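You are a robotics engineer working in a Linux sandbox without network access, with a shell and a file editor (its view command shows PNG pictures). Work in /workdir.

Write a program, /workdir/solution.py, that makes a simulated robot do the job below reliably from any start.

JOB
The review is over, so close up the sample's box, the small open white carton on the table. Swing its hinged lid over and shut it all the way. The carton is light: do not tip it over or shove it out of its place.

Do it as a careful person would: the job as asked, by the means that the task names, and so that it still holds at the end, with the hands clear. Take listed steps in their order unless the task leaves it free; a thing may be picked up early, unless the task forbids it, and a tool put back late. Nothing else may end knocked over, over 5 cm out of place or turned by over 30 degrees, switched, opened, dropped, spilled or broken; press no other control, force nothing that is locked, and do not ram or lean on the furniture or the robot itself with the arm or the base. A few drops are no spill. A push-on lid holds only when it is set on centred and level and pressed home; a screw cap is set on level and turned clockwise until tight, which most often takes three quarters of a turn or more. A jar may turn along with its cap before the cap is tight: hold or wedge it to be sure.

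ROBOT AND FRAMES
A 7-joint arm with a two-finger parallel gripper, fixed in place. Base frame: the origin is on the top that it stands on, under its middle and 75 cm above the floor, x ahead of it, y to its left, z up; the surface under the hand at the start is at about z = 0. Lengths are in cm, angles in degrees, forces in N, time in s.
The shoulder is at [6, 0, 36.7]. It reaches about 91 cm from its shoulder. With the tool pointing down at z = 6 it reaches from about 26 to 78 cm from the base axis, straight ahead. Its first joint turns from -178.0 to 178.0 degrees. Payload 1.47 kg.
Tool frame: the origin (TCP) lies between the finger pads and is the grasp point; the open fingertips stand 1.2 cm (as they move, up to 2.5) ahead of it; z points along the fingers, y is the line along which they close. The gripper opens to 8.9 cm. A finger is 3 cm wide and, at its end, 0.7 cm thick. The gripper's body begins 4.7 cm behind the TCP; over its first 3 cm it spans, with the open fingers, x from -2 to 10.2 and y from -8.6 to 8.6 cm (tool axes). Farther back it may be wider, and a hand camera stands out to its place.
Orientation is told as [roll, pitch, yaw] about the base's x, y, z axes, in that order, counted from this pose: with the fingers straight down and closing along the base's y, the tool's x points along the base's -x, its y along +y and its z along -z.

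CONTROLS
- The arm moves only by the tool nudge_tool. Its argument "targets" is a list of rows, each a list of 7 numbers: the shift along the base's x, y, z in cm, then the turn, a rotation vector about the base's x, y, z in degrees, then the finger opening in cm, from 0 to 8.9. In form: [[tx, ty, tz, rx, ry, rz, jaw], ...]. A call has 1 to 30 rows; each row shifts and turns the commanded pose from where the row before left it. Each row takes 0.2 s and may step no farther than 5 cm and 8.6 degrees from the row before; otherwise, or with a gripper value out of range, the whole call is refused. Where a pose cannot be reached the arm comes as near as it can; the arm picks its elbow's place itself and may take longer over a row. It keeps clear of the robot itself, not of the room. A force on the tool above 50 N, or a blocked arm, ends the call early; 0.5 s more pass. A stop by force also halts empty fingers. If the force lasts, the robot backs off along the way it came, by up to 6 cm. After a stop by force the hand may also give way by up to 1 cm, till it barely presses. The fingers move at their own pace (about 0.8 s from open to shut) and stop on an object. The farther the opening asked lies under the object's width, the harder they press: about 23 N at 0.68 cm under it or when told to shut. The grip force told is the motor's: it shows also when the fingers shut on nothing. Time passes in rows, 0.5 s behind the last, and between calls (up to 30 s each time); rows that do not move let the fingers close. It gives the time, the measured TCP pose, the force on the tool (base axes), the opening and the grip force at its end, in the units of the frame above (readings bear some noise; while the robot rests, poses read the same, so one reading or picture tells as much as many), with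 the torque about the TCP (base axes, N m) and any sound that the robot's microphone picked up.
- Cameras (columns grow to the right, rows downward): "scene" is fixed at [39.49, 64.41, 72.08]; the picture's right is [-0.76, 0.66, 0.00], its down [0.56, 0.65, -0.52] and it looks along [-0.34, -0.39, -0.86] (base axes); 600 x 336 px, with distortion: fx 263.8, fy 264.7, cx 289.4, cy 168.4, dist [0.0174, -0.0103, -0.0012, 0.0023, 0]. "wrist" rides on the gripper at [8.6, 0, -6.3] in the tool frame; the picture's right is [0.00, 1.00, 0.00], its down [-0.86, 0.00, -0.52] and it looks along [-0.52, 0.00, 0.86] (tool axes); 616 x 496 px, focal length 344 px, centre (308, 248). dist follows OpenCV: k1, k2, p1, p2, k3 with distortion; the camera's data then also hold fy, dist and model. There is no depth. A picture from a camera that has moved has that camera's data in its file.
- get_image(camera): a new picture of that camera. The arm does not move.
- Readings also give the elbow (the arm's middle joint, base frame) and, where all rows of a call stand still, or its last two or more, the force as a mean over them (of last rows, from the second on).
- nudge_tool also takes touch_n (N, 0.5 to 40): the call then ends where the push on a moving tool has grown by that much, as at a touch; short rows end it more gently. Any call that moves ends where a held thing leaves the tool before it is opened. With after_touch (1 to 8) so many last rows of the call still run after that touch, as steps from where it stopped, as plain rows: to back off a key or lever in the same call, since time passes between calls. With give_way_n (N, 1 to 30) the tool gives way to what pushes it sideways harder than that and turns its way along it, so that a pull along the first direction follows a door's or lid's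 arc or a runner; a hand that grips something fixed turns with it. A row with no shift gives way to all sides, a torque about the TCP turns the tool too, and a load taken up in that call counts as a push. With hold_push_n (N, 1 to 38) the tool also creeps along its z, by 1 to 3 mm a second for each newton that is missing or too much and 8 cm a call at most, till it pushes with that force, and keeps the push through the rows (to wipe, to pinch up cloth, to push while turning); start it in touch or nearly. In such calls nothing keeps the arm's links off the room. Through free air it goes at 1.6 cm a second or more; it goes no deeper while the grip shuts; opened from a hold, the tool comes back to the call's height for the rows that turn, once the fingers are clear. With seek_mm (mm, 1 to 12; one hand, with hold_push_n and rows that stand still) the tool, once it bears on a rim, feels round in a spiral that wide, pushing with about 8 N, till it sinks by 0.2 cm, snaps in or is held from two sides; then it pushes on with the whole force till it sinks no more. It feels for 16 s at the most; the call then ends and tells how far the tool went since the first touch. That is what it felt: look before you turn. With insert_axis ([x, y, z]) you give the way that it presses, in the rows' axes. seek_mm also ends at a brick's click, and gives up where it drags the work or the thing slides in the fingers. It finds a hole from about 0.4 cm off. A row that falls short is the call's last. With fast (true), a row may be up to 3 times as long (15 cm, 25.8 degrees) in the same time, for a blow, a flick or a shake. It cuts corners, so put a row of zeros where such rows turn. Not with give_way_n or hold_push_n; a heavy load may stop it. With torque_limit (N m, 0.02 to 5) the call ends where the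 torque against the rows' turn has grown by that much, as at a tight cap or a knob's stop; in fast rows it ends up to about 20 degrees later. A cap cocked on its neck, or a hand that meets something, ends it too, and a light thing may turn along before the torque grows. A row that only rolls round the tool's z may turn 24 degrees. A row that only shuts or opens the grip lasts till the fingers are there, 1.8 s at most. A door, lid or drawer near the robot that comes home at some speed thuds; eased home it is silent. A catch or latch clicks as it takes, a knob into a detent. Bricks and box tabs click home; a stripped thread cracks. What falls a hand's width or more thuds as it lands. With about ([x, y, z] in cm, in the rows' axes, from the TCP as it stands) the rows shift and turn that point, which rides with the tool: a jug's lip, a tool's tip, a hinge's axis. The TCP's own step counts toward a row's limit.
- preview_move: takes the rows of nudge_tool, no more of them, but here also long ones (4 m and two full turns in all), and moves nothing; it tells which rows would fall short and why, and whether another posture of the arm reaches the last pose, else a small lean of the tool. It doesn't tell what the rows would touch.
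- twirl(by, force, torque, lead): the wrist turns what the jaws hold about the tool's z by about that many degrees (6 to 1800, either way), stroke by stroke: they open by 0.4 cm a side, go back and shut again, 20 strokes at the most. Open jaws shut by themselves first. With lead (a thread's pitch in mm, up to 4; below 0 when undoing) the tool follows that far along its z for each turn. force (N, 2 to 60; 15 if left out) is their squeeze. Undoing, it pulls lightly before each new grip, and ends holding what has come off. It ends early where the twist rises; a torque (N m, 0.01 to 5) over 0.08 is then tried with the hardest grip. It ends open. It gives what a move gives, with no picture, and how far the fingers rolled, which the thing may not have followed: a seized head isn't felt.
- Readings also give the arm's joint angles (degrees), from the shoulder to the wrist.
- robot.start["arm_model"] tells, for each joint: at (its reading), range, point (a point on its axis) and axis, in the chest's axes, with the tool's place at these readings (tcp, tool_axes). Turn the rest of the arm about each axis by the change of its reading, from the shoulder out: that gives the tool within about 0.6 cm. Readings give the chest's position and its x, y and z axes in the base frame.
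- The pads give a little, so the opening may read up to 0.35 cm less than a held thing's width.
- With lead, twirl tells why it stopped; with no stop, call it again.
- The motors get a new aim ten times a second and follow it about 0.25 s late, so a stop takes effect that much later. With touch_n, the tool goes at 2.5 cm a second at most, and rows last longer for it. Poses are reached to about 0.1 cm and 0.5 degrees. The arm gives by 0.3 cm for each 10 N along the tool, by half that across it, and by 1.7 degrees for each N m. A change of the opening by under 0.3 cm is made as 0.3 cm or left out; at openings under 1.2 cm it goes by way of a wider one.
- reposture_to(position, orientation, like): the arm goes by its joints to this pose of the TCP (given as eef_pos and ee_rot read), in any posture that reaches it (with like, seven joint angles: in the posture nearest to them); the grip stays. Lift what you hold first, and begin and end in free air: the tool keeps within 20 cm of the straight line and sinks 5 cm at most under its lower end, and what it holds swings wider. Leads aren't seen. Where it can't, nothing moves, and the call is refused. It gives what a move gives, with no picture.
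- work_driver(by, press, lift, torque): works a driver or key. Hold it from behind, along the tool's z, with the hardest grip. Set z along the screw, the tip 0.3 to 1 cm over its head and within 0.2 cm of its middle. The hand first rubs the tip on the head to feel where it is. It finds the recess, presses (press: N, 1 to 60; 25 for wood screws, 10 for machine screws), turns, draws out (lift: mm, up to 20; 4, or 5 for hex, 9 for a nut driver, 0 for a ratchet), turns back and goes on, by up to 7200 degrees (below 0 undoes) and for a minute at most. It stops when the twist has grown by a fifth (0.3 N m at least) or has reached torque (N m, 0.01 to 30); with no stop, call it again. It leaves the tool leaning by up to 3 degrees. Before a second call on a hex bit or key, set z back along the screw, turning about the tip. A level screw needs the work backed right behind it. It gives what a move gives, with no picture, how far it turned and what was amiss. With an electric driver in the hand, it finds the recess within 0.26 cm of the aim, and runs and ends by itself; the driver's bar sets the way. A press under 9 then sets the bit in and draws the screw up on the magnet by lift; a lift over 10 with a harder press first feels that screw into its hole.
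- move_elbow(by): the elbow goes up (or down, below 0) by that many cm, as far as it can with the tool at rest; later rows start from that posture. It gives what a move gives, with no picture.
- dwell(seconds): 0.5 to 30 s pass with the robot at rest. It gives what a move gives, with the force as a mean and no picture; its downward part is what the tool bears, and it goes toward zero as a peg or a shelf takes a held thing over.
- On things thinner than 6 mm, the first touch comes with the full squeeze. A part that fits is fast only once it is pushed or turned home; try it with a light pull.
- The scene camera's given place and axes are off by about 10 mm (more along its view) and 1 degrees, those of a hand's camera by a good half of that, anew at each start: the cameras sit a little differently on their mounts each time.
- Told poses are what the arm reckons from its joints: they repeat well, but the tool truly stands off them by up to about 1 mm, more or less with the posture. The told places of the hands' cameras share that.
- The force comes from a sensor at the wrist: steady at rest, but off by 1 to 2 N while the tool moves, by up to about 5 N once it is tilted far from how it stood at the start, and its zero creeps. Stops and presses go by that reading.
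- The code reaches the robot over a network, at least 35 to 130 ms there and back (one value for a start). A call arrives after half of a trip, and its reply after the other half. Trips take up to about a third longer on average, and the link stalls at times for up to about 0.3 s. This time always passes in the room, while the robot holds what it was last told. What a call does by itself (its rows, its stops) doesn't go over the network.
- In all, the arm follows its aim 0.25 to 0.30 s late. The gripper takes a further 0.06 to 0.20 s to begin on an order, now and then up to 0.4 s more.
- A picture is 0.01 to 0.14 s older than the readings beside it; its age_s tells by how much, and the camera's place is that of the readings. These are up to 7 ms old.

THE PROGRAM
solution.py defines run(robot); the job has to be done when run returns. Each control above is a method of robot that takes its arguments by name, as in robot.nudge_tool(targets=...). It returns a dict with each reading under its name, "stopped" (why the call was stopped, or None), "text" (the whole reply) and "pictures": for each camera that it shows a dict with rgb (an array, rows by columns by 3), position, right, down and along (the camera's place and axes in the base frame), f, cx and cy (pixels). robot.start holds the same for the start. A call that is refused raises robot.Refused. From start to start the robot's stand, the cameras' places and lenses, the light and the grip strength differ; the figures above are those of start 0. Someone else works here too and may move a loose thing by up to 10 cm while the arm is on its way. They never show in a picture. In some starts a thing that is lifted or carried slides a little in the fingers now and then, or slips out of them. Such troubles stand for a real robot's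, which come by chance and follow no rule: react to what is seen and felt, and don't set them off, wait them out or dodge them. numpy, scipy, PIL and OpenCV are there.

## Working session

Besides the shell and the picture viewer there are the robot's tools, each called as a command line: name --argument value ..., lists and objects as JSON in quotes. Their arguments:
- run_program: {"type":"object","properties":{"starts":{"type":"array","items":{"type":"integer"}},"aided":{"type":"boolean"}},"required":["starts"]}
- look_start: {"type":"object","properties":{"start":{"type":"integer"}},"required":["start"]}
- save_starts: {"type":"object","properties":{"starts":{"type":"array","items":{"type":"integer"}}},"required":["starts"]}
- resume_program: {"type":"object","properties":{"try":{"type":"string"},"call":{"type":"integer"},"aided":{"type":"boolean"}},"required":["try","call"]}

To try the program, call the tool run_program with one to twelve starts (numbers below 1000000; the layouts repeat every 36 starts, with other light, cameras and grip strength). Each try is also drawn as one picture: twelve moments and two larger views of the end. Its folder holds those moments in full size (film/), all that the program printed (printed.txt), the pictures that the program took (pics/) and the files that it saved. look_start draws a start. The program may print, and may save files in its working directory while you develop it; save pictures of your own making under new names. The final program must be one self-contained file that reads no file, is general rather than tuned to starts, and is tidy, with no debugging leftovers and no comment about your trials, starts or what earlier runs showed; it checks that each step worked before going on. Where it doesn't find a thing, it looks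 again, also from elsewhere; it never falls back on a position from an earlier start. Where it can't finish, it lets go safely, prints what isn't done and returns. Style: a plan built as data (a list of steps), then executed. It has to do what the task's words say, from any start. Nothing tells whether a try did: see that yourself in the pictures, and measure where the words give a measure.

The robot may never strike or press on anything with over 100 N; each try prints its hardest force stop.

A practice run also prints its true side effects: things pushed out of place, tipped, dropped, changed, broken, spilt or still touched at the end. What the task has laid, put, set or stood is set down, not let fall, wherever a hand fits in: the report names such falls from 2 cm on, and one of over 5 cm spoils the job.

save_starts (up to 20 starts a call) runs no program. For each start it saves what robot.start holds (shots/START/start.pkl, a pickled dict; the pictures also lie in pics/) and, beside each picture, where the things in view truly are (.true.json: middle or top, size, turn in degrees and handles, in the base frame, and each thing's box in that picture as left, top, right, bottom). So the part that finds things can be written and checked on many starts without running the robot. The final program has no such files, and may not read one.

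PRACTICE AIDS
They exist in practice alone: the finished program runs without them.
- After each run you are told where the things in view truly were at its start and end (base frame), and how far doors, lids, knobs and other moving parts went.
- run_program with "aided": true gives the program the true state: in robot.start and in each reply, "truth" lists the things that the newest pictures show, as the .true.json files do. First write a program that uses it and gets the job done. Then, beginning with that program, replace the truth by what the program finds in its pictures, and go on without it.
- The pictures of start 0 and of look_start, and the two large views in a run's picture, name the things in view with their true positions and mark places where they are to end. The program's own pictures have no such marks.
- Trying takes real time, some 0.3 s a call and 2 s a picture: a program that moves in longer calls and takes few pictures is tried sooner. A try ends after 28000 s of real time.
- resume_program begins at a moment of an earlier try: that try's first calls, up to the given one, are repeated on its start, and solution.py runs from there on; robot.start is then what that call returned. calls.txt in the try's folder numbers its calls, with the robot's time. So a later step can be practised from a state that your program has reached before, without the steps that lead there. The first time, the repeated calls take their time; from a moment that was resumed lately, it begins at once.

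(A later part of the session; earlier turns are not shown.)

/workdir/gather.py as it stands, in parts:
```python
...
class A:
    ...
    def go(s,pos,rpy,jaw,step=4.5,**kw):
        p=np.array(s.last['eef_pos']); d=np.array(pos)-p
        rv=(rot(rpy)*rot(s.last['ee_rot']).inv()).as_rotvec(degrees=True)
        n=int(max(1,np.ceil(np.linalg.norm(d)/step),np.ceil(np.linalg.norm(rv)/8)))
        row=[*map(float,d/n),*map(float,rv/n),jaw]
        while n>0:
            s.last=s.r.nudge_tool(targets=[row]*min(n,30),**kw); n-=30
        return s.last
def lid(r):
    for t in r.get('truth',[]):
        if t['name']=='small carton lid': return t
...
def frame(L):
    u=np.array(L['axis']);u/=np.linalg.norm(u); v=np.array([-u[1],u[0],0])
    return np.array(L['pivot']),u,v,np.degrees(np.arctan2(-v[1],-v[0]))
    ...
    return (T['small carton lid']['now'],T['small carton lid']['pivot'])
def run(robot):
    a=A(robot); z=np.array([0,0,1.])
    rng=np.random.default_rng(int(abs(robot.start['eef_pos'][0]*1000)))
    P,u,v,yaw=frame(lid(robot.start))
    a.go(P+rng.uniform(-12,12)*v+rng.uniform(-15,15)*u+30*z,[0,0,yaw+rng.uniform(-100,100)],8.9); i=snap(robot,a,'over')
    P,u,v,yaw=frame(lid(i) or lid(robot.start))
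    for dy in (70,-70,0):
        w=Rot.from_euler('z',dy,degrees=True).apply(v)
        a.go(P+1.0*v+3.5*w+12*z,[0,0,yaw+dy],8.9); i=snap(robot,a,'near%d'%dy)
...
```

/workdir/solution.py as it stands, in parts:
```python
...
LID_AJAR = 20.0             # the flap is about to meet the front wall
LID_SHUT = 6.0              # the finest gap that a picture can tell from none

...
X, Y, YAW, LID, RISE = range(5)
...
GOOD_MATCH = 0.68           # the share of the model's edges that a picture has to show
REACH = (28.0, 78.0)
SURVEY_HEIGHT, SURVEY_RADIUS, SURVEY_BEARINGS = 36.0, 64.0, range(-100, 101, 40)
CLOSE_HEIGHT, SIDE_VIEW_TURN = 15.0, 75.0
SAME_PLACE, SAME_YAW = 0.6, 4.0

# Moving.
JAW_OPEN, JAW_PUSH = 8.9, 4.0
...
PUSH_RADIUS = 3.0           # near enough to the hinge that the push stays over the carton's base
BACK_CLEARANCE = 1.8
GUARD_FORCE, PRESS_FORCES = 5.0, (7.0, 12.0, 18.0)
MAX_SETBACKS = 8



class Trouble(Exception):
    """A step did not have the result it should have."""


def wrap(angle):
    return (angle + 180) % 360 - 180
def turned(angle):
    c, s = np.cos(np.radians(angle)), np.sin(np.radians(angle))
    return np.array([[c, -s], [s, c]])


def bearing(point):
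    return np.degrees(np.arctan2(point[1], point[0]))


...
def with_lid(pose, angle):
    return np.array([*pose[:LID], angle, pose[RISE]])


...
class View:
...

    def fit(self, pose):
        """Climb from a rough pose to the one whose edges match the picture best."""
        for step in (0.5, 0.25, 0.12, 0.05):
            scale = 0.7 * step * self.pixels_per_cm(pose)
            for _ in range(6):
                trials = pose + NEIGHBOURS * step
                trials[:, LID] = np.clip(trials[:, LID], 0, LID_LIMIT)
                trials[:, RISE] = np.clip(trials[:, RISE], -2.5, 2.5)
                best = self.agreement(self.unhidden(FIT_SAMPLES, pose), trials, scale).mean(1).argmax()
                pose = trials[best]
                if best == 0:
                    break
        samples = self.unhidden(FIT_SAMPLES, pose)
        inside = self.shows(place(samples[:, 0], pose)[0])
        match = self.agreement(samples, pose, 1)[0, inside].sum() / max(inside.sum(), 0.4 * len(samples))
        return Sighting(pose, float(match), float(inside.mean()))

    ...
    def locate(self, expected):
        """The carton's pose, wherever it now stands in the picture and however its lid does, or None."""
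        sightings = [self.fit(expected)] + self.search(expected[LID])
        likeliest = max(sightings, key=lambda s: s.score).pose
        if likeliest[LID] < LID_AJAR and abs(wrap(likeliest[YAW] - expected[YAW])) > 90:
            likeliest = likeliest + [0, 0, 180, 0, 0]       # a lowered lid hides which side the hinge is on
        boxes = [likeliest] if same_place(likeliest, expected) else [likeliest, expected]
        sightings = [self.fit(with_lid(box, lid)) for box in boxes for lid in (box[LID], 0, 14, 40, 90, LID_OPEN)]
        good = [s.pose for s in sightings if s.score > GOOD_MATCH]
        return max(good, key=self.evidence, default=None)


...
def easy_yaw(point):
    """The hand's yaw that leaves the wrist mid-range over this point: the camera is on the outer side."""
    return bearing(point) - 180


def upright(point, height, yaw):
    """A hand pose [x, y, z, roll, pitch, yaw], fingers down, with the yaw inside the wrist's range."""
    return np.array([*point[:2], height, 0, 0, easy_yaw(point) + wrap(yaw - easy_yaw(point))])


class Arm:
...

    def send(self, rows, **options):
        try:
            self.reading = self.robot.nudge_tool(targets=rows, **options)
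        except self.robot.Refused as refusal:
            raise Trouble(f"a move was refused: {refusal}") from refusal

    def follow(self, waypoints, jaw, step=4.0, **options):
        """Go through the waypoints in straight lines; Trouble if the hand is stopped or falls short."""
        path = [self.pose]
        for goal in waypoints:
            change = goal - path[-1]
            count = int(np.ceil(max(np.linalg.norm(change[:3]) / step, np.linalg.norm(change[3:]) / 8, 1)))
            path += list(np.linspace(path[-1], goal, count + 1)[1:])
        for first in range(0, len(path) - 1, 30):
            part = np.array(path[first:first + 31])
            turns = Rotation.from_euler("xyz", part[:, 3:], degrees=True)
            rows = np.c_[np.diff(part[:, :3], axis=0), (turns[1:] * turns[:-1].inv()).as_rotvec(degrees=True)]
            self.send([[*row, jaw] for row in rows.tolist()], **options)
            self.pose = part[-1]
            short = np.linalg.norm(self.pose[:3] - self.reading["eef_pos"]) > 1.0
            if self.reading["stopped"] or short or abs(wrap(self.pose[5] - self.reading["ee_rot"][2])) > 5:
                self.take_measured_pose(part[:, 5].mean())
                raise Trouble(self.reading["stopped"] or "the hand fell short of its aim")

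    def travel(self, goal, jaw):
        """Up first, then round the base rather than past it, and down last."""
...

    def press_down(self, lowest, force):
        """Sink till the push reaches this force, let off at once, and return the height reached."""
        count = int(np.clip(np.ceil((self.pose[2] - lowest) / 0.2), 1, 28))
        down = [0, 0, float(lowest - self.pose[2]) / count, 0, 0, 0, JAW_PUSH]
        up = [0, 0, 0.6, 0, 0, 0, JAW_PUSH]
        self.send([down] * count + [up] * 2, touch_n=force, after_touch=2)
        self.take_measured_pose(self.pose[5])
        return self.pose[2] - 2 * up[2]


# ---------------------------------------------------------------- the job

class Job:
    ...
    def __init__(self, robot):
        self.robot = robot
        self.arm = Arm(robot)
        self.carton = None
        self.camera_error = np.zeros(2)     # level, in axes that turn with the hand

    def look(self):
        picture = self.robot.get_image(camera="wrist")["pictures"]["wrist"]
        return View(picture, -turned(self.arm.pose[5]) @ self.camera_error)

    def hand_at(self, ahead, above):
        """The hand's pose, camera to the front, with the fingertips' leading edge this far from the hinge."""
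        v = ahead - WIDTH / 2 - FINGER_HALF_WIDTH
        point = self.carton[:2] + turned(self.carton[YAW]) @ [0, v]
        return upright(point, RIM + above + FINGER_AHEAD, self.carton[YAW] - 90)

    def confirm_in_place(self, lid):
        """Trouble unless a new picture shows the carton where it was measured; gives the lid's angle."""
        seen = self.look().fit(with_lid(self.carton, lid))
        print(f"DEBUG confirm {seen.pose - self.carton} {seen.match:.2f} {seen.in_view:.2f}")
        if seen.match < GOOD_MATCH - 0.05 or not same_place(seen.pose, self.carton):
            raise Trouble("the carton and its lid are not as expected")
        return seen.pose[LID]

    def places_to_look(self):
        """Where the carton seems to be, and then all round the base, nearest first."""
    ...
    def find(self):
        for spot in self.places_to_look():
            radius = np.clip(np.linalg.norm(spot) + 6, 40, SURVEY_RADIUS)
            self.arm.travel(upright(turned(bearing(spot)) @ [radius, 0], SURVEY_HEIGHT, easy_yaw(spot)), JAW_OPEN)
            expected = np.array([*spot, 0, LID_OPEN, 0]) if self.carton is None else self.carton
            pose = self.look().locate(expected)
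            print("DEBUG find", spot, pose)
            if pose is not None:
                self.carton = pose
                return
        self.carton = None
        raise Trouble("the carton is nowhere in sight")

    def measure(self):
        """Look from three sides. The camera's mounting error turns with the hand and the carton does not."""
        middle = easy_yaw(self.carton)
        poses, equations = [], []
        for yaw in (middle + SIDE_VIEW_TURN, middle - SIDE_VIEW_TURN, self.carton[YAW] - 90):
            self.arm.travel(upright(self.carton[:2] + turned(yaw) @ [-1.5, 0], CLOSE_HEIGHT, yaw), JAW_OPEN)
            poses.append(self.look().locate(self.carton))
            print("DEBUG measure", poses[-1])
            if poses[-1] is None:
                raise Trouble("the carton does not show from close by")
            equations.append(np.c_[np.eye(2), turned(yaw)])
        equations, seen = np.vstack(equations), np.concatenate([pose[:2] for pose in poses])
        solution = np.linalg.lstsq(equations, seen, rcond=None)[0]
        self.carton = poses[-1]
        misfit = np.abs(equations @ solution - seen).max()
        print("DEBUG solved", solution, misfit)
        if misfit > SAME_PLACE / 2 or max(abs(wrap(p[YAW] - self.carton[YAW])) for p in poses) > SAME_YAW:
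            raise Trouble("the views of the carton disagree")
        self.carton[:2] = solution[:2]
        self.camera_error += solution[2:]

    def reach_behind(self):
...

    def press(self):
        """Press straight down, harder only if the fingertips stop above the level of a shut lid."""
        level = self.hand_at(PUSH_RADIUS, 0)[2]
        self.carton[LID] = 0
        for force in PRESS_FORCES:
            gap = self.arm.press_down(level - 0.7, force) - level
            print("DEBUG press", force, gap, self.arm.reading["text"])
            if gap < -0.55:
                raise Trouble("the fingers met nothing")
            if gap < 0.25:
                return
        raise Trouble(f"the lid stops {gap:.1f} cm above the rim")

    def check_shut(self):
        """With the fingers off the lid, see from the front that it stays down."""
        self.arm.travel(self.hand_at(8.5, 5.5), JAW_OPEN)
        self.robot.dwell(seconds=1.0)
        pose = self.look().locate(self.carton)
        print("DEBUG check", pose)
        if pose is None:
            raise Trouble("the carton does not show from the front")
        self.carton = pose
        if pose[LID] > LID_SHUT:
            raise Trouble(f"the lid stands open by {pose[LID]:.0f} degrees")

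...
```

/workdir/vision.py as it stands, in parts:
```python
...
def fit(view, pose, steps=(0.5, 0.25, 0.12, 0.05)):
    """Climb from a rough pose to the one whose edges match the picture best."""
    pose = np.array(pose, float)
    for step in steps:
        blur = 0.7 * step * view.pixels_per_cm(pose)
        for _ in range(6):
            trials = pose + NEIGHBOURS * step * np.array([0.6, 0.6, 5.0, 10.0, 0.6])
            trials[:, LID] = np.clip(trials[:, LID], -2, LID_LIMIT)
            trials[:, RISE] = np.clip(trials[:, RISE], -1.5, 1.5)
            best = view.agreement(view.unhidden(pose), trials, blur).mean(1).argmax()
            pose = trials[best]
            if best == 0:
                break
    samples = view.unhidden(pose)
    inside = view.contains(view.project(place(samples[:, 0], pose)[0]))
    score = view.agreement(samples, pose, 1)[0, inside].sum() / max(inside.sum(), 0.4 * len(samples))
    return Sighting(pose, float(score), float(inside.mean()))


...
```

run_program --starts '[32,0,13,40]'

```text
start 32: the program ran to its end; ended at 65 s after 22 calls; force stops 0; side effects: none; picture: runs/008_start32/film.png
truly, at the start (base frame, cm): small carton lid middle [28.2, 51.0, 5.1], turned to 130.0 degrees (shut 0.0, open 150.0); turntable button middle [51.7, 18.0, 1.8], slid to -0.0 (shut 0.0, open 0.2); steel parts dish middle [45.5, 25.0, 1.5], turned -90.0 degrees; turntable platter middle [61.0, 18.0, 3.3], turned to -0.0 degrees (shut 0.0, open 360.0); display turntable middle [59.5, 18.0, 1.4], turned -90.0 degrees; star driver middle [68.2, 2.2, 7.6], turned -90.0 degrees; digital scale middle [30.0, 25.0, 1.1], turned -90.0 degrees; pocket torch middle [35.0, 4.0, 1.5], turned -72.0 degrees; wristwatch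 middle [47.0, -1.0, 0.5], turned -86.0 degrees; star driver middle [68.2, -1.9, 7.6], turned -90.0 degrees; marker pen middle [57.0, -3.0, 0.9], turned -96.0 degrees; star driver middle [68.2, -5.9, 7.6], turned -90.0 degrees; driver block middle [68.0, -2.0, 3.8], turned -90.0 degrees; calliper slider middle [23.3, 10.6, 0.7], slid to 1.2 (shut 0.0, open 14.5); digital calliper middle [22.4, 4.9, 0.4], turned -90.0 degrees; tape measure middle [55.0, -19.0, 3.3], turned -80.0 degrees
truly, at the end (base frame, cm): small carton lid middle [30.7, 55.9, 2.9], turned to -0.0 degrees (shut 0.0, open 150.0); carton middle [30.6, 55.7, 1.5], turned -25.0 degrees; pocket clip middle [42.1, 50.0, 0.2], turned -94.0 degrees; clip screw middle [43.7, 51.4, 0.2], turned -61.0 degrees; zip bag middle [42.9, 49.5, 0.4], its own corners [[41.3, 52.9, 0.2], [40.6, 46.7, 0.4], [44.5, 46.3, 0.5], [45.1, 52.5, 0.5]], 100% lying open; clip screw middle [43.9, 50.6, 0.2], turned 13.0 degrees; table cloth middle [46.9, 69.7, 0.0], its own corners [[19.7, 99.1, 0.1], [18.8, 38.3, 0.1], [74.1, 39.3, 0.1], [74.2, 100.5, 0.1]], 100% lying open; scale power button middle [24.4, 29.6, 1.8], slid to -0.0 (shut 0.0, open 0.2); ruler middle [59.3, 73.8, 0.2], turned -109.0 degrees; digital scale middle [30.0, 25.0, 1.1], turned -90.0 degrees; steel parts dish middle [45.5, 25.0, 1.5], turned -90.0 degrees; tare button middle [24.4, 20.4, 1.8], slid to -0.0 (shut 0.0, open 0.2)
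truly, parts that move: small carton lid turns from 0 (shut) to 150 (open) degrees: 130 at the start, -0 to 130 on the way, -0 at the end; turntable button slides from 0 (shut) to 2 (open) mm: -0 at the start, -0 to -0 on the way, -0 at the end; turntable platter turns from 0 (shut) to 360 (open) degrees: -0 at the start, -0 to -0 on the way, -0 at the end; calliper slider slides from 0 (shut) to 145 (open) mm: 12 at the start, 12 to 12 on the way, 12 at the end; scale power button slides from 0 (shut) to 2 (open) mm: -0 at the start, -0 to -0 on the way, -0 at the end; tare button slides from 0 (shut) to 2 (open) mm: -0 at the start, -0 to -0 on the way, -0 at the end
DEBUG find [60.14032773 21.88928917] None
DEBUG find [32.         55.42562584] [ 29.966       55.06562584 -26.35       129.2         -0.276     ]
DEBUG measure [ 3.0000e+01  5.4814e+01  3.3335e+02  1.3000e+02 -3.1200e-01]
DEBUG measure [ 30.224       54.95762584 -26.7        131.3         -0.396     ]
DEBUG measure [ 30.044       54.99362584 -26.35       133.7         -0.15      ]
DEBUG solved [30.12928866 54.86127171 -0.0704545  -0.12479504] 0.013829194308478066
DEBUG confirm [ 0.048  0.18   0.    -2.7   -0.102] 0.82 0.77
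DEBUG confirm [ 0.12  0.15  0.   -1.8  -0.06] 0.83 0.76
DEBUG confirm [   0.18     0.222   -0.35  -115.       0.246] 0.82 1.00
DEBUG press 7.0 -0.6500000000000004 t: 55.6
eef_pos: [29.66, 54.37, 6.0]
ee_rot: [0.1, 0.7, -116.4]
force: [0.1, 0.1, 0.1]
wrist_torque: [-0.02, 0.0, -0.01]
finger_gap: 4.01
finger_force: 0.0
joint angles: [54.3, 47.0, 13.7, 96.9, -16.7, 37.4, 13.4]
elbow: [19.5, 21.0, 53.0]
joints allow a turn about the tool's z of: [200.0, -210.0]
a touch in row 10; it went on from row 11
chest position: [-0.0, 0.0, 36.71]
chest axes: [[1.0, 0.0, 0.0], [0.0, 1.0, 0.0], [0.0, 0.0, 1.0]]
heard: thud
Could not press the lid home: the fingers met nothing.
DEBUG check [3.0670e+01 5.5862e+01 3.3500e+02 3.2000e+00 3.0000e-02]
The carton is shut.

start 0: the program ran to its end; ended at 63 s after 20 calls; force stops 0; side effects: none; picture: runs/008_start0/film.png
truly, at the start (base frame, cm): small carton lid middle [23.2, 51.0, 5.1], turned to 130.0 degrees (shut 0.0, open 150.0); scale power button middle [19.4, 29.6, 1.8], slid to -0.0 (shut 0.0, open 0.2)
truly, at the end (base frame, cm): small carton lid middle [25.4, 55.7, 2.9], turned to -0.0 degrees (shut 0.0, open 150.0); carton middle [25.3, 55.5, 1.5], turned -26.0 degrees; pocket clip middle [37.1, 49.9, 0.2], turned -93.0 degrees; zip bag middle [37.9, 49.4, 0.4], its own corners [[36.3, 52.8, 0.2], [35.6, 46.6, 0.4], [39.6, 46.2, 0.5], [40.1, 52.4, 0.5]], 100% lying open; table cloth middle [41.8, 69.7, 0.0], its own corners [[14.6, 98.9, 0.1], [13.8, 38.1, 0.1], [69.1, 39.3, 0.1], [69.1, 100.5, 0.1]], 100% lying open; scale power button middle [19.4, 29.6, 1.8], slid to -0.0 (shut 0.0, open 0.2); ruler middle [54.2, 73.7, 0.2], turned -109.0 degrees; digital scale middle [25.0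, 25.0, 1.1], turned -90.0 degrees; steel parts dish middle [40.5, 25.0, 1.5], turned -90.0 degrees; tare button middle [19.4, 20.4, 1.8], slid to -0.0 (shut 0.0, open 0.2)
truly, parts that move: small carton lid turns from 0 (shut) to 150 (open) degrees: 130 at the start, -0 to 130 on the way, -0 at the end; scale power button slides from 0 (shut) to 2 (open) mm: -0 at the start, -0 to -0 on the way, -0 at the end; tare button slides from 0 (shut) to 2 (open) mm: -0 at the start, -0 to -0 on the way, -0 at the end; turntable button slides from 0 (shut) to 2 (open) mm: -0 at the start, -0 to -0 on the way, -0 at the end; calliper slider slides from 0 (shut) to 145 (open) mm: 12 at the start, 12 to 12 on the way, 12 at the end
DEBUG find [27.3   54.958] [ 25.072  54.67  334.4   129.2    -1.398]
DEBUG measure [ 25.378  55.022 334.    129.2    -1.344]
DEBUG measure [ 24.91   54.406 333.85  131.2    -1.572]
DEBUG measure [ 25.342  54.52  334.4   134.2    -1.32 ]
DEBUG solved [25.05388529 54.77472627  0.09240842  0.38489629] 0.01906892106266156
DEBUG confirm [ 0.042  0.18  -0.25  -2.8   -0.204] 0.83 0.78
DEBUG confirm [ 0.138  0.15  -0.25  -1.8   -0.096] 0.78 0.77
DEBUG confirm [ 4.20e-02  4.20e-02  8.50e-01 -1.15e+02  1.98e-01] 0.82 1.00
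DEBUG press 7.0 -0.6800000000000006 t: 53.4
eef_pos: [24.7, 54.03, 5.97]
ee_rot: [-0.1, 0.4, -115.5]
force: [-0.4, -0.1, -0.1]
wrist_torque: [0.02, -0.05, 0.0]
finger_gap: 4.0
finger_force: 0.0
joint angles: [50.8, 45.8, 21.8, 102.0, -26.1, 36.8, 23.2]
elbow: [19.9, 20.11, 53.71]
joints allow a turn about the tool's z of: [200.0, -220.0]
a touch in row 10; it went on from row 11
chest position: [-0.01, -0.0, 36.68]
chest axes: [[1.0, 0.0, 0.0], [0.0, 1.0, 0.0], [0.0, 0.0, 1.0]]
heard: thud
Could not press the lid home: the fingers met nothing.
DEBUG check [ 25.35388529  55.49472627 334.75         4.2         -1.188     ]
The carton is shut.

start 13: the program ran to its end; ended at 91 s after 33 calls; force stops 0; side effects: none; picture: runs/008_start13/film.png
truly, at the start (base frame, cm): small carton lid middle [28.2, 56.0, 5.1], turned to 130.0 degrees (shut 0.0, open 150.0); scale power button middle [24.4, 34.6, 1.8], slid to -0.0 (shut 0.0, open 0.2); tare button middle [24.4, 25.4, 1.8], slid to -0.0 (shut 0.0, open 0.2); digital scale middle [30.0, 30.0, 1.1], turned -90.0 degrees; calliper slider middle [23.3, 15.6, 0.7], slid to 1.2 (shut 0.0, open 14.5); digital calliper middle [22.4, 9.9, 0.4], turned -90.0 degrees; steel parts dish middle [45.5, 30.0, 1.5], turned -90.0 degrees; carton middle [30.0, 59.7, 1.5], turned -26.0 degrees; pocket torch middle [35.0, 9.0, 1.5], turned -72.0 degrees; torch button middle [35.5, 7.5, 2.8], slid to -0.0 (shut 0.0, open 0.2); zip bag middle [43.1, 54.7, 0.4], its own corners [[41.5, 58.1, 0.2], [40.7, 51.9, 0.4], [44.7, 51.5, 0.5], [45.3, 57.7, 0.5]], 100% lying open; turntable button middle [51.7, 23.0, 1.8], slid to -0.0 (shut 0.0, open 0.2)
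truly, at the end (base frame, cm): small carton lid middle [30.5, 60.7, 2.9], turned to -0.0 degrees (shut 0.0, open 150.0); carton middle [30.4, 60.5, 1.5], turned -27.0 degrees; pocket clip middle [42.2, 55.0, 0.2], turned -94.0 degrees; zip bag middle [42.9, 54.5, 0.4], its own corners [[41.3, 57.9, 0.2], [40.6, 51.7, 0.4], [44.6, 51.2, 0.5], [45.2, 57.5, 0.5]], 100% lying open; clip screw middle [43.9, 55.6, 0.2], turned 13.0 degrees; table cloth middle [46.9, 74.7, 0.0], its own corners [[19.6, 104.0, 0.1], [18.8, 43.2, 0.1], [74.2, 44.3, 0.1], [74.1, 105.6, 0.1]], 100% lying open; scale power button middle [24.4, 34.6, 1.8], slid to -0.0 (shut 0.0, open 0.2); ruler middle [59.3, 78.7, 0.2], turned -109.0 degrees; digital scale middle [30.0, 30.0, 1.1], turned -90.0 degrees; steel parts dish middle [45.5, 30.0, 1.5], turned -90.0 degrees; tare button middle [24.4, 25.4, 1.8], slid to -0.0 (shut 0.0, open 0.2)
truly, parts that move: small carton lid turns from 0 (shut) to 150 (open) degrees: 130 at the start, -0 to 130 on the way, -0 at the end; scale power button slides from 0 (shut) to 2 (open) mm: -0 at the start, -0 to -0 on the way, -0 at the end; tare button slides from 0 (shut) to 2 (open) mm: -0 at the start, -0 to -0 on the way, -0 at the end; calliper slider slides from 0 (shut) to 145 (open) mm: 12 at the start, 12 to 12 on the way, 12 at the end; torch button slides from 0 (shut) to 2 (open) mm: -0 at the start, -0 to -0 on the way, -0 at the end; turntable button slides from 0 (shut) to 2 (open) mm: -0 at the start, -0 to -0 on the way, -0 at the end
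DEBUG find [32.         55.42562584] [ 30.042  60.114 333.75  129.4    -0.486]
DEBUG measure [ 30.012  59.694 333.75  130.5    -0.45 ]
DEBUG measure [ 30.108  59.916 333.5   131.7    -0.558]
DEBUG measure [ 29.928  59.842 334.1   133.7    -0.504]
DEBUG solved [ 3.00794346e+01  5.97922916e+01  1.13070455e-02 -1.34337314e-01] 0.025950184989316227
DEBUG confirm [ 0.204  0.15  -0.85  -2.1    0.168] 0.82 0.77
DEBUG confirm [ 0.174  0.222 -0.4   15.3    0.126] 0.56 0.76
Could not reach behind the lid: the carton and its lid are not as expected.
DEBUG find [30.07943464 59.79229157] [ 30.15743464  60.06229157 333.45       128.8         -0.366     ]
DEBUG measure [ 30.078  59.772 333.5   130.     -0.438]
DEBUG measure [ 30.108  59.772 333.4   131.8    -0.534]
DEBUG measure [ 30.078  59.748 333.75  133.     -0.468]
DEBUG solved [ 3.00896917e+01  5.97601182e+01 -5.36512780e-03 -6.42477796e-03] 0.019789320711566916
DEBUG confirm [ 0.21  0.18 -0.5  -1.5   0.15] 0.82 0.77
DEBUG confirm [ 0.09   0.09   0.    -1.8    0.108] 0.86 0.77
DEBUG confirm [ 1.200e-01  1.080e-01  2.500e-01 -1.132e+02  4.200e-01] 0.80 1.00
DEBUG press 7.0 -0.6699999999999999 t: 81.8
eef_pos: [29.82, 58.95, 5.98]
ee_rot: [0.0, 0.6, -116.1]
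force: [0.2, 0.1, -0.1]
wrist_torque: [-0.02, 0.02, 0.0]
finger_gap: 3.96
finger_force: 0.1
joint angles: [69.6, 53.1, -2.1, 83.6, 2.5, 42.8, 2.7]
elbow: [15.4, 24.81, 50.1]
joints allow a turn about the tool's z of: [200.0, -200.0]
a touch in row 10; it went on from row 11
chest position: [-0.02, -0.01, 36.69]
chest axes: [[1.0, 0.0, 0.0], [0.0, 1.0, 0.0], [0.0, 0.0, 1.0]]
heard: thud
Could not press the lid home: the fingers met nothing.
DEBUG check [ 3.0450e+01  6.0570e+01  3.3315e+02  4.7000e+00 -2.0400e-01]
The carton is shut.

start 40: the program ran to its end; ended at 60 s after 20 calls; force stops 0; side effects: none; picture: runs/008_start40/film.png
truly, at the start (base frame, cm): small carton lid middle [28.2, 56.0, 5.1], turned to 130.0 degrees (shut 0.0, open 150.0); torch button middle [35.5, 7.5, 2.8], slid to -0.0 (shut 0.0, open 0.2); turntable button middle [51.7, 23.0, 1.8], slid to -0.0 (shut 0.0, open 0.2); pocket torch middle [35.0, 9.0, 1.5], turned -72.0 degrees; steel parts dish middle [45.5, 30.0, 1.5], turned -90.0 degrees; turntable platter middle [61.0, 23.0, 3.3], turned to -0.0 degrees (shut 0.0, open 360.0); wristwatch middle [47.0, 4.0, 0.5], turned -86.0 degrees; digital scale middle [30.0, 30.0, 1.1], turned -90.0 degrees; display turntable middle [59.5, 23.0, 1.4], turned -90.0 degrees; tare button middle [24.4, 25.4, 1.8], slid to -0.0 (shut 0.0, open 0.2); star driver middle [68.2, 7.2, 7.6], turned -90.0 degrees; calliper slider middle [23.3, 15.6, 0.7], slid to 1.2 (shut 0.0, open 14.5); star driver middle [68.2, 3.1, 7.6], turned -90.0 degrees; digital calliper middle [22.4, 9.9, 0.4], turned -90.0 degrees; marker pen middle [57.0, 2.0, 0.9], turned -96.0 degrees; scale power button middle [24.4, 34.6, 1.8], slid to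 -0.0 (shut 0.0, open 0.2)
truly, at the end (base frame, cm): small carton lid middle [30.5, 60.7, 2.9], turned to -0.0 degrees (shut 0.0, open 150.0); carton middle [30.4, 60.5, 1.5], turned -24.0 degrees; pocket clip middle [42.1, 55.0, 0.2], turned -94.0 degrees; zip bag middle [42.8, 54.5, 0.4], its own corners [[41.2, 57.9, 0.2], [40.5, 51.7, 0.4], [44.5, 51.2, 0.5], [45.1, 57.4, 0.5]], 100% lying open; clip screw middle [43.8, 55.6, 0.2], turned 13.0 degrees; table cloth middle [46.8, 74.7, 0.0], its own corners [[19.6, 104.0, 0.1], [18.7, 43.3, 0.1], [74.1, 44.3, 0.1], [74.1, 105.5, 0.1]], 100% lying open; scale power button middle [24.4, 34.6, 1.8], slid to -0.0 (shut 0.0, open 0.2); ruler middle [59.2, 78.7, 0.2], turned -109.0 degrees; digital scale middle [30.0, 30.0, 1.1], turned -90.0 degrees; steel parts dish middle [45.5, 30.0, 1.5], turned -90.0 degrees; tare button middle [24.4, 25.4, 1.8], slid to -0.0 (shut 0.0, open 0.2)
truly, parts that move: small carton lid turns from 0 (shut) to 150 (open) degrees: 130 at the start, -0 to 130 on the way, -0 at the end; torch button slides from 0 (shut) to 2 (open) mm: -0 at the start, -0 to -0 on the way, -0 at the end; turntable button slides from 0 (shut) to 2 (open) mm: -0 at the start, -0 to -0 on the way, -0 at the end; turntable platter turns from 0 (shut) to 360 (open) degrees: -0 at the start, -0 to -0 on the way, -0 at the end; tare button slides from 0 (shut) to 2 (open) mm: -0 at the start, -0 to -0 on the way, -0 at the end; calliper slider slides from 0 (shut) to 145 (open) mm: 12 at the start, 12 to 12 on the way, 12 at the end; scale power button slides from 0 (shut) to 2 (open) mm: -0 at the start, -0 to -0 on the way, -0 at the end
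DEBUG find [31.24  60.228] [ 2.9934e+01  6.0102e+01  3.3400e+02  1.2870e+02 -3.1800e-01]
DEBUG measure [ 2.9682e+01  5.9904e+01  3.3400e+02  1.2900e+02 -1.9200e-01]
DEBUG measure [ 3.0258e+01  5.9682e+01  3.3400e+02  1.3080e+02 -2.6400e-01]
DEBUG measure [ 3.0054e+01  6.0030e+01  3.3425e+02  1.3370e+02 -4.8000e-02]
DEBUG solved [ 2.99405371e+01  5.97191664e+01 -3.21248753e-01 -3.12545067e-02] 0.00839605473196059
DEBUG confirm [ 0.018  0.18   0.1   -3.5   -0.09 ] 0.81 0.76
DEBUG confirm [ 0.078  0.144 -0.25  -2.5   -0.108] 0.85 0.74
DEBUG confirm [ 4.800e-02  1.380e-01  0.000e+00 -1.132e+02  2.100e-01] 0.81 1.00
DEBUG press 7.0 -0.71 t: 51.3
eef_pos: [29.61, 58.78, 5.94]
ee_rot: [0.2, 0.4, -116.0]
force: [-0.1, 0.2, -0.2]
wrist_torque: [-0.03, 0.0, 0.01]
finger_gap: 3.96
finger_force: 0.0
joint angles: [85.6, 55.8, -22.8, 83.1, 26.1, 46.0, -10.4]
elbow: [10.1, 26.69, 49.19]
joints allow a turn about the tool's z of: [200.0, -200.0]
a touch in row 10; it went on from row 11
chest position: [-0.01, -0.0, 36.72]
chest axes: [[1.0, 0.0, 0.0], [0.0, 1.0, 0.0], [0.0, 0.0, 1.0]]
heard: thud
Could not press the lid home: the fingers met nothing.
DEBUG check [3.0390e+01 6.0468e+01 3.3615e+02 4.4000e+00 7.8000e-02]
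The carton is shut.
```

```bash
cd /workdir; cp solution.py main.py; python3 - <<'E'
s=open('gather.py').read()
i=s.index('def run(robot)')
s=s[:i]+'''def st(robot):
    i=robot.get_image(camera='wrist'); T={t['name']:t for t in i['truth']}
    return T['small carton lid']['now'],T['small carton lid']['pivot'],T['carton']['tilt'],T['carton']['foot_top_z'],T['table cloth']['own_corners'][1][:2]
def run(robot):
    a=A(robot); z=np.array([0,0,1.])
    P,u,v,yaw=frame(lid(robot.start)); J=4.0
    a.go(P-6.5*v+20*z,[0,0,yaw],J)
    a.go(P-6.5*v+5.5*z,[0,0,yaw],J)
    pts=[(x,3.0) for x in np.arange(-4.5,0,0.5)]+[(3*np.cos(t),3*np.sin(t)) for t in np.radians(np.arange(90,19,-7))]
    cur=np.array(a.last['eef_pos']); rows=[]
    for e,h in pts:
        p=P+(e-1.5)*v+(h+2.45)*z; rows.append([*map(float,p-cur),0,0,0,J]); cur=p
    a.last=robot.nudge_tool(targets=rows,touch_n=5); print(a.last['eef_pos'],a.last.get('heard'),st(robot))
    for k in range(16):
        r=robot.nudge_tool(targets=[[0,0,-0.1,0,0,0,J]]); F=np.array(r['force'])
        print(round(cur[2]-0.1*(k+1),2),r['eef_pos'][2],'Fv %.1f Fz %.1f'%(F@v,F[2]),r.get('heard'),*st(robot))
        if F[2]>6: break
    robot.nudge_tool(targets=[[0,0,1,0,0,0,J]]*3); print(st(robot))
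'''
open('solution.py','w').write(s)
E
```

```text
(no output)
```

run_program --starts '[0,7]' --aided true

```text
start 0: the program ran to its end; ended at 26 s after 34 calls; force stops 0; side effects: none; picture: runs/009_start0/film.png
truly, at the start (base frame, cm): small carton lid middle [23.2, 51.0, 5.1], turned to 130.0 degrees (shut 0.0, open 150.0); scale power button middle [19.4, 29.6, 1.8], slid to -0.0 (shut 0.0, open 0.2)
truly, at the end (base frame, cm): small carton lid middle [25.2, 55.2, 2.9], turned to -0.0 degrees (shut 0.0, open 150.0); carton middle [25.1, 55.0, 1.5], turned -25.0 degrees; pocket clip middle [37.0, 49.7, 0.2], turned -93.0 degrees; zip bag middle [37.8, 49.2, 0.4], its own corners [[36.1, 52.6, 0.2], [35.5, 46.4, 0.4], [39.4, 46.0, 0.5], [40.0, 52.2, 0.6]], 100% lying open; table cloth middle [41.6, 69.5, 0.0], its own corners [[14.3, 98.6, 0.1], [13.7, 37.9, 0.1], [69.0, 39.2, 0.1], [68.8, 100.4, 0.1]], 100% lying open; scale power button middle [19.4, 29.6, 1.8], slid to -0.0 (shut 0.0, open 0.2); digital scale middle [25.0, 25.0, 1.1], turned -90.0 degrees; steel parts dish middle [40.5, 25.0, 1.5], turned -90.0 degrees; turntable button middle [46.7, 18.0, 1.8], slid to -0.0 (shut 0.0, open 0.2)
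truly, parts that move: small carton lid turns from 0 (shut) to 150 (open) degrees: 130 at the start, -0 to 130 on the way, -0 at the end; scale power button slides from 0 (shut) to 2 (open) mm: -0 at the start, -0 to -0 on the way, -0 at the end; tare button slides from 0 (shut) to 2 (open) mm: -0 at the start, -0 to -0 on the way, -0 at the end; calliper slider slides from 0 (shut) to 145 (open) mm: 12 at the start, 12 to 12 on the way, 12 at the end; turntable button slides from 0 (shut) to 2 (open) mm: -0 at the start, -0 to -0 on the way, -0 at the end
[24.56, 53.58, 6.45] None (14.6, [24.0, 52.7, 3.0], 0, [0.0, 2.9], [13.9, 38.6])
6.38 6.32 Fv -0.4 Fz 0.1 None 14.6 [24.0, 52.7, 3.0] 0 [0.0, 2.9] [13.9, 38.6]
6.28 6.2 Fv -0.4 Fz 0.2 None 14.6 [24.0, 52.7, 3.0] 0 [0.0, 2.9] [13.9, 38.6]
6.18 6.13 Fv -0.0 Fz -0.1 None 14.6 [24.0, 52.7, 3.0] 0 [0.0, 2.9] [13.9, 38.6]
6.08 6.05 Fv 0.0 Fz 0.2 None 12.8 [24.0, 52.7, 3.0] 0 [0.1, 2.9] [13.9, 38.6]
5.98 6.03 Fv -0.9 Fz 1.9 None 12.8 [24.0, 52.7, 3.0] 0 [0.0, 2.9] [13.9, 38.6]
5.88 5.91 Fv -0.2 Fz 1.1 None 10.3 [24.0, 52.7, 3.0] 0 [0.1, 2.9] [13.9, 38.6]
5.78 5.88 Fv -0.9 Fz 2.5 None 9.8 [24.0, 52.7, 3.0] 0 [0.0, 2.9] [13.9, 38.6]
5.68 5.76 Fv 0.1 Fz 2.0 None 6.7 [24.0, 52.7, 3.0] 0 [0.0, 2.9] [13.9, 38.6]
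5.58 5.57 Fv 0.4 Fz 1.7 None 2.8 [24.0, 52.7, 3.0] 0 [0.1, 2.9] [13.9, 38.6]
5.48 5.56 Fv 0.9 Fz 2.6 None 2.6 [24.0, 52.7, 3.0] 0 [0.0, 2.9] [13.9, 38.5]
5.38 5.47 Fv 0.5 Fz 2.7 thud 0.2 [24.1, 52.8, 3.0] 0 [0.0, 2.9] [13.9, 38.5]
5.28 5.44 Fv 1.2 Fz 3.6 None -0.0 [24.1, 52.8, 3.0] 0 [0.0, 3.0] [13.9, 38.4]
5.18 5.43 Fv 1.8 Fz 4.7 None -0.0 [24.1, 52.9, 3.0] 0 [0.0, 3.0] [13.8, 38.2]
5.08 5.46 Fv 1.9 Fz 6.1 None -0.0 [24.1, 52.9, 3.0] 1 [0.0, 3.0] [13.7, 38.1]
(-0.0, [24.1, 52.8, 3.0], 0, [0.1, 2.9], [13.7, 37.9])

start 7: the program ran to its end; ended at 27 s after 38 calls; force stops 0; side effects: none; picture: runs/009_start7/film.png
truly, at the start (base frame, cm): small carton lid middle [28.2, 56.0, 5.1], turned to 130.0 degrees (shut 0.0, open 150.0); scale power button middle [24.4, 34.6, 1.8], slid to -0.0 (shut 0.0, open 0.2); tare button middle [24.4, 25.4, 1.8], slid to -0.0 (shut 0.0, open 0.2)
truly, at the end (base frame, cm): small carton lid middle [30.2, 60.1, 2.9], turned to -0.0 degrees (shut 0.0, open 150.0); carton middle [30.1, 59.9, 1.5], turned -26.0 degrees; pocket clip middle [41.8, 54.4, 0.2], turned -93.0 degrees; zip bag middle [42.5, 53.9, 0.4], its own corners [[40.9, 57.3, 0.2], [40.3, 51.1, 0.4], [44.2, 50.7, 0.5], [44.7, 56.9, 0.6]], 100% lying open; table cloth middle [46.3, 74.1, 0.0], its own corners [[18.8, 103.2, 0.1], [18.5, 42.6, 0.1], [73.8, 44.0, 0.1], [73.3, 105.2, 0.1]], 100% lying open; digital scale middle [30.0, 30.0, 1.1], turned -90.0 degrees; steel parts dish middle [45.5, 30.0, 1.5], turned -90.0 degrees; tare button middle [24.4, 25.4, 1.8], slid to -0.0 (shut 0.0, open 0.2); calliper slider middle [23.3, 15.6, 0.7], slid to 1.2 (shut 0.0, open 14.5)
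truly, parts that move: small carton lid turns from 0 (shut) to 150 (open) degrees: 130 at the start, -0 to 130 on the way, -0 at the end; scale power button slides from 0 (shut) to 2 (open) mm: -0 at the start, -0 to -0 on the way, -0 at the end; tare button slides from 0 (shut) to 2 (open) mm: -0 at the start, -0 to -0 on the way, -0 at the end; calliper slider slides from 0 (shut) to 145 (open) mm: 12 at the start, 12 to 12 on the way, 12 at the end; turntable button slides from 0 (shut) to 2 (open) mm: -0 at the start, -0 to -0 on the way, -0 at the end
[29.52, 58.73, 6.47] None (20.1, [29.1, 57.7, 3.0], 0, [0.1, 2.9], [18.9, 43.6])
6.38 6.36 Fv 0.1 Fz 0.0 None 14.9 [29.1, 57.7, 3.0] 0 [0.1, 2.9] [18.9, 43.6]
6.28 6.25 Fv -0.0 Fz -0.6 None 14.9 [29.1, 57.7, 3.0] 0 [0.1, 2.9] [18.9, 43.6]
6.18 6.26 Fv -0.1 Fz -0.3 None 14.9 [29.1, 57.7, 3.0] 0 [0.1, 2.9] [18.9, 43.6]
6.08 6.13 Fv -1.2 Fz 1.5 None 14.0 [29.1, 57.6, 3.0] 0 [0.0, 2.9] [18.9, 43.6]
5.98 6.1 Fv -1.2 Fz 1.6 None 12.8 [29.0, 57.6, 3.0] 1 [0.0, 3.0] [18.9, 43.6]
5.88 6.01 Fv -0.7 Fz 1.8 None 11.2 [29.0, 57.6, 3.0] 0 [0.1, 2.9] [18.9, 43.6]
5.78 5.83 Fv 0.0 Fz 1.7 None 7.6 [29.0, 57.6, 3.0] 0 [0.0, 2.9] [18.9, 43.6]
5.68 5.8 Fv -0.0 Fz 2.0 None 6.5 [29.0, 57.6, 3.0] 0 [0.0, 3.0] [18.9, 43.6]
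5.58 5.64 Fv 0.1 Fz 1.9 None 3.2 [29.0, 57.6, 3.0] 0 [0.1, 2.9] [18.9, 43.6]
5.48 5.62 Fv -0.3 Fz 2.1 None 2.6 [29.0, 57.6, 3.0] 0 [0.1, 2.9] [18.9, 43.6]
5.38 5.48 Fv 0.2 Fz 2.4 thud -0.0 [29.1, 57.6, 3.0] 0 [0.0, 2.9] [18.9, 43.6]
5.28 5.49 Fv 1.7 Fz 2.7 None -0.0 [29.1, 57.6, 3.0] 0 [0.0, 2.9] [18.9, 43.6]
5.18 5.47 Fv 2.1 Fz 3.8 None -0.0 [29.1, 57.8, 3.0] 0 [0.0, 2.9] [18.9, 43.5]
5.08 5.47 Fv 2.4 Fz 4.9 None -0.0 [29.1, 57.8, 3.0] 0 [0.0, 3.0] [18.7, 43.2]
4.98 5.46 Fv 2.7 Fz 5.9 None -0.0 [29.1, 57.9, 3.0] 0 [0.0, 3.0] [18.7, 43.1]
4.88 5.47 Fv 2.8 Fz 6.8 None -0.0 [29.2, 58.0, 3.0] 1 [0.0, 3.0] [18.6, 42.8]
(-0.0, [29.1, 57.7, 3.0], 0, [0.1, 2.9], [18.5, 42.6])
```

```bash
cd /workdir; python3 - <<'E'
s=open('main.py').read()
def rep(a,b):
    global s
    assert s.count(a)==1,(s.count(a),a)
    s=s.replace(a,b)
rep("\n\n\n\nclass Trouble","\n\n\nclass Trouble")
rep("LID_SHUT = 6.0 ","LID_SHUT = 7.0 ")
rep('''SURVEY_HEIGHT, SURVEY_RADIUS, SURVEY_BEARINGS = 36.0, 64.0, range(-100, 101, 40)
CLOSE_HEIGHT, SIDE_VIEW_TURN = 15.0, 75.0
SAME_PLACE, SAME_YAW = 0.6, 4.0
''','''FIT_STEPS = (0.5, 0.25, 0.12, 0.05)
SURVEY_HEIGHT, SURVEY_RADIUS = 36.0, 64.0
SURVEY_BEARINGS, SURVEY_TURNS = range(-100, 101, 40), (0, 40, -40)
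CLOSE_HEIGHT, SIDE_VIEW_TURN = 15.0, 75.0
SAME_PLACE, SAME_YAW, ROUGHLY_SAME_PLACE = 0.6, 4.0, 3.0
''')
rep('''GUARD_FORCE, PRESS_FORCES = 5.0, (7.0, 12.0, 18.0)
MAX_SETBACKS = 8
''','''GUARD_FORCE, PRESS_LIMIT = 5.0, 18.0
PRESS_DEPTHS = np.arange(0.35, 2.0, 0.25)       # how far under the shut lid the fingertips are aimed
SEATED = ((0.1, 4.0), (0.25, 8.0))              # (gap, push): a wider gap takes a firmer push to count as shut
MAX_SETBACKS = 6
''')
rep("    def fit(self, pose):","    def fit(self, pose, steps=FIT_STEPS):")
rep("        for step in (0.5, 0.25, 0.12, 0.05):","        for step in steps:")
i=s.index("    def press_down("); j=s.index("# ---------------------------------------------------------------- the job")
s=s[:i].rstrip()+"\n\n\n"+s[j:]
rep('''    def send(self, rows, **options):
        try:
            self.reading = self.robot.nudge_tool(targets=rows, **options)
        except self.robot.Refused as refusal:
            raise Trouble(f"a move was refused: {refusal}") from refusal

    def follow(self, waypoints, jaw, step=4.0, **options):''','''    def follow(self, waypoints, jaw, step=4.0, slack=1.0, **options):''')
rep('''            self.send([[*row, jaw] for row in rows.tolist()], **options)
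''','''            try:
                self.reading = self.robot.nudge_tool(targets=[[*row, jaw] for row in rows.tolist()], **options)
            except self.robot.Refused as refusal:
                raise Trouble(f"a move was refused ({refusal})") from refusal
''')
rep('self.reading["eef_pos"]) > 1.0','self.reading["eef_pos"]) > slack')
rep('''     # level, in axes that turn with the hand
''','''     # level, in axes that turn with the hand
        self.survey_turns = itertools.cycle(SURVEY_TURNS)
''')
rep('''        seen = self.look().fit(with_lid(self.carton, lid))
        print(f"DEBUG confirm {seen.pose - self.carton} {seen.match:.2f} {seen.in_view:.2f}")
''','''        view = self.look()
        fits = [view.fit(with_lid(self.carton, lid), FIT_STEPS[first:]) for first in range(3)]
        seen = max(fits, key=lambda s: s.match)
        print(f"DEBUG confirm {np.round(seen.pose - self.carton, 1).tolist()} {seen.match:.2f}")
''')
rep('''        for spot in self.places_to_look():
            radius = np.clip(np.linalg.norm(spot) + 6, 40, SURVEY_RADIUS)
            self.arm.travel(upright(turned(bearing(spot)) @ [radius, 0], SURVEY_HEIGHT, easy_yaw(spot)), JAW_OPEN)
''','''        """Look down from high up; each new round of looking has the hand turned another way."""
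        turn = next(self.survey_turns)
        for spot in self.places_to_look():
            yaw = easy_yaw(spot) + turn
            point = spot + turned(yaw) @ [-6.0, 0]
            point *= np.clip(np.linalg.norm(point), 40, SURVEY_RADIUS) / np.linalg.norm(point)
            self.arm.travel(upright(point, SURVEY_HEIGHT, yaw), JAW_OPEN)
''')
rep('''            print("DEBUG find", spot, pose)
''','''            print("DEBUG find", np.round(spot), pose is not None)
''')
rep('''            print("DEBUG measure", poses[-1])
            if poses[-1] is None:
                raise Trouble("the carton does not show from close by")
''','''            if poses[-1] is None or np.linalg.norm(poses[-1][:2] - self.carton[:2]) > ROUGHLY_SAME_PLACE:
                raise Trouble("the carton is not where it was first seen")
''')
rep('''print("DEBUG solved", solution, misfit)''','''print("DEBUG solved", solution.round(2), misfit.round(2))''')
rep('''        self.carton[:2] = solution[:2]
''','''        self.carton[:2] = solution[:2]
        self.carton[LID] = np.median([pose[LID] for pose in poses])
''')
i=s.index("    def press(self)"); j=s.index("    def check_shut")
s=s[:i]+'''    def press(self):
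        """Press straight down, and no harder than it takes to bear on the lid at its shut level."""
        level = self.hand_at(PUSH_RADIUS, 0)[2]
        unloaded = self.arm.reading["force"][2]
        self.carton[LID] = 0
        for depth in PRESS_DEPTHS:
            self.arm.follow([self.hand_at(PUSH_RADIUS, -depth)], JAW_PUSH, step=0.2, slack=np.inf)
            gap, push = self.arm.reading["eef_pos"][2] - level, self.arm.reading["force"][2] - unloaded
            print(f"DEBUG press {depth:.2f} {gap:.2f} {push:.1f}")
            if any(gap < widest and push > least for widest, least in SEATED):
                self.arm.follow([self.hand_at(PUSH_RADIUS, 1.5)], JAW_PUSH)
                return
            if gap < -0.5 or push > PRESS_LIMIT:
                break
        raise Trouble(f"the fingertips ended {gap:+.1f} cm from the shut level, pushing with {push:.0f} N")

'''+s[j:]
rep('''        print("DEBUG check", pose)
''','''        print("DEBUG check", pose is not None and pose.round(1).tolist())
''')
rep('''        return max(good, key=self.evidence, default=None)
''','''        print("DEBUG   scores", sorted({(round(s.pose[LID]), round(s.score, 2)) for s in sightings if s.score > GOOD_MATCH})[-1:] or round(max(s.score for s in sightings), 2), end="")
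        return max(good, key=self.evidence, default=None)
''')
open('main.py','w').write(s); open('solution.py','w').write(s)
E
python3 -c "import solution"
```

```text
(no output)
```

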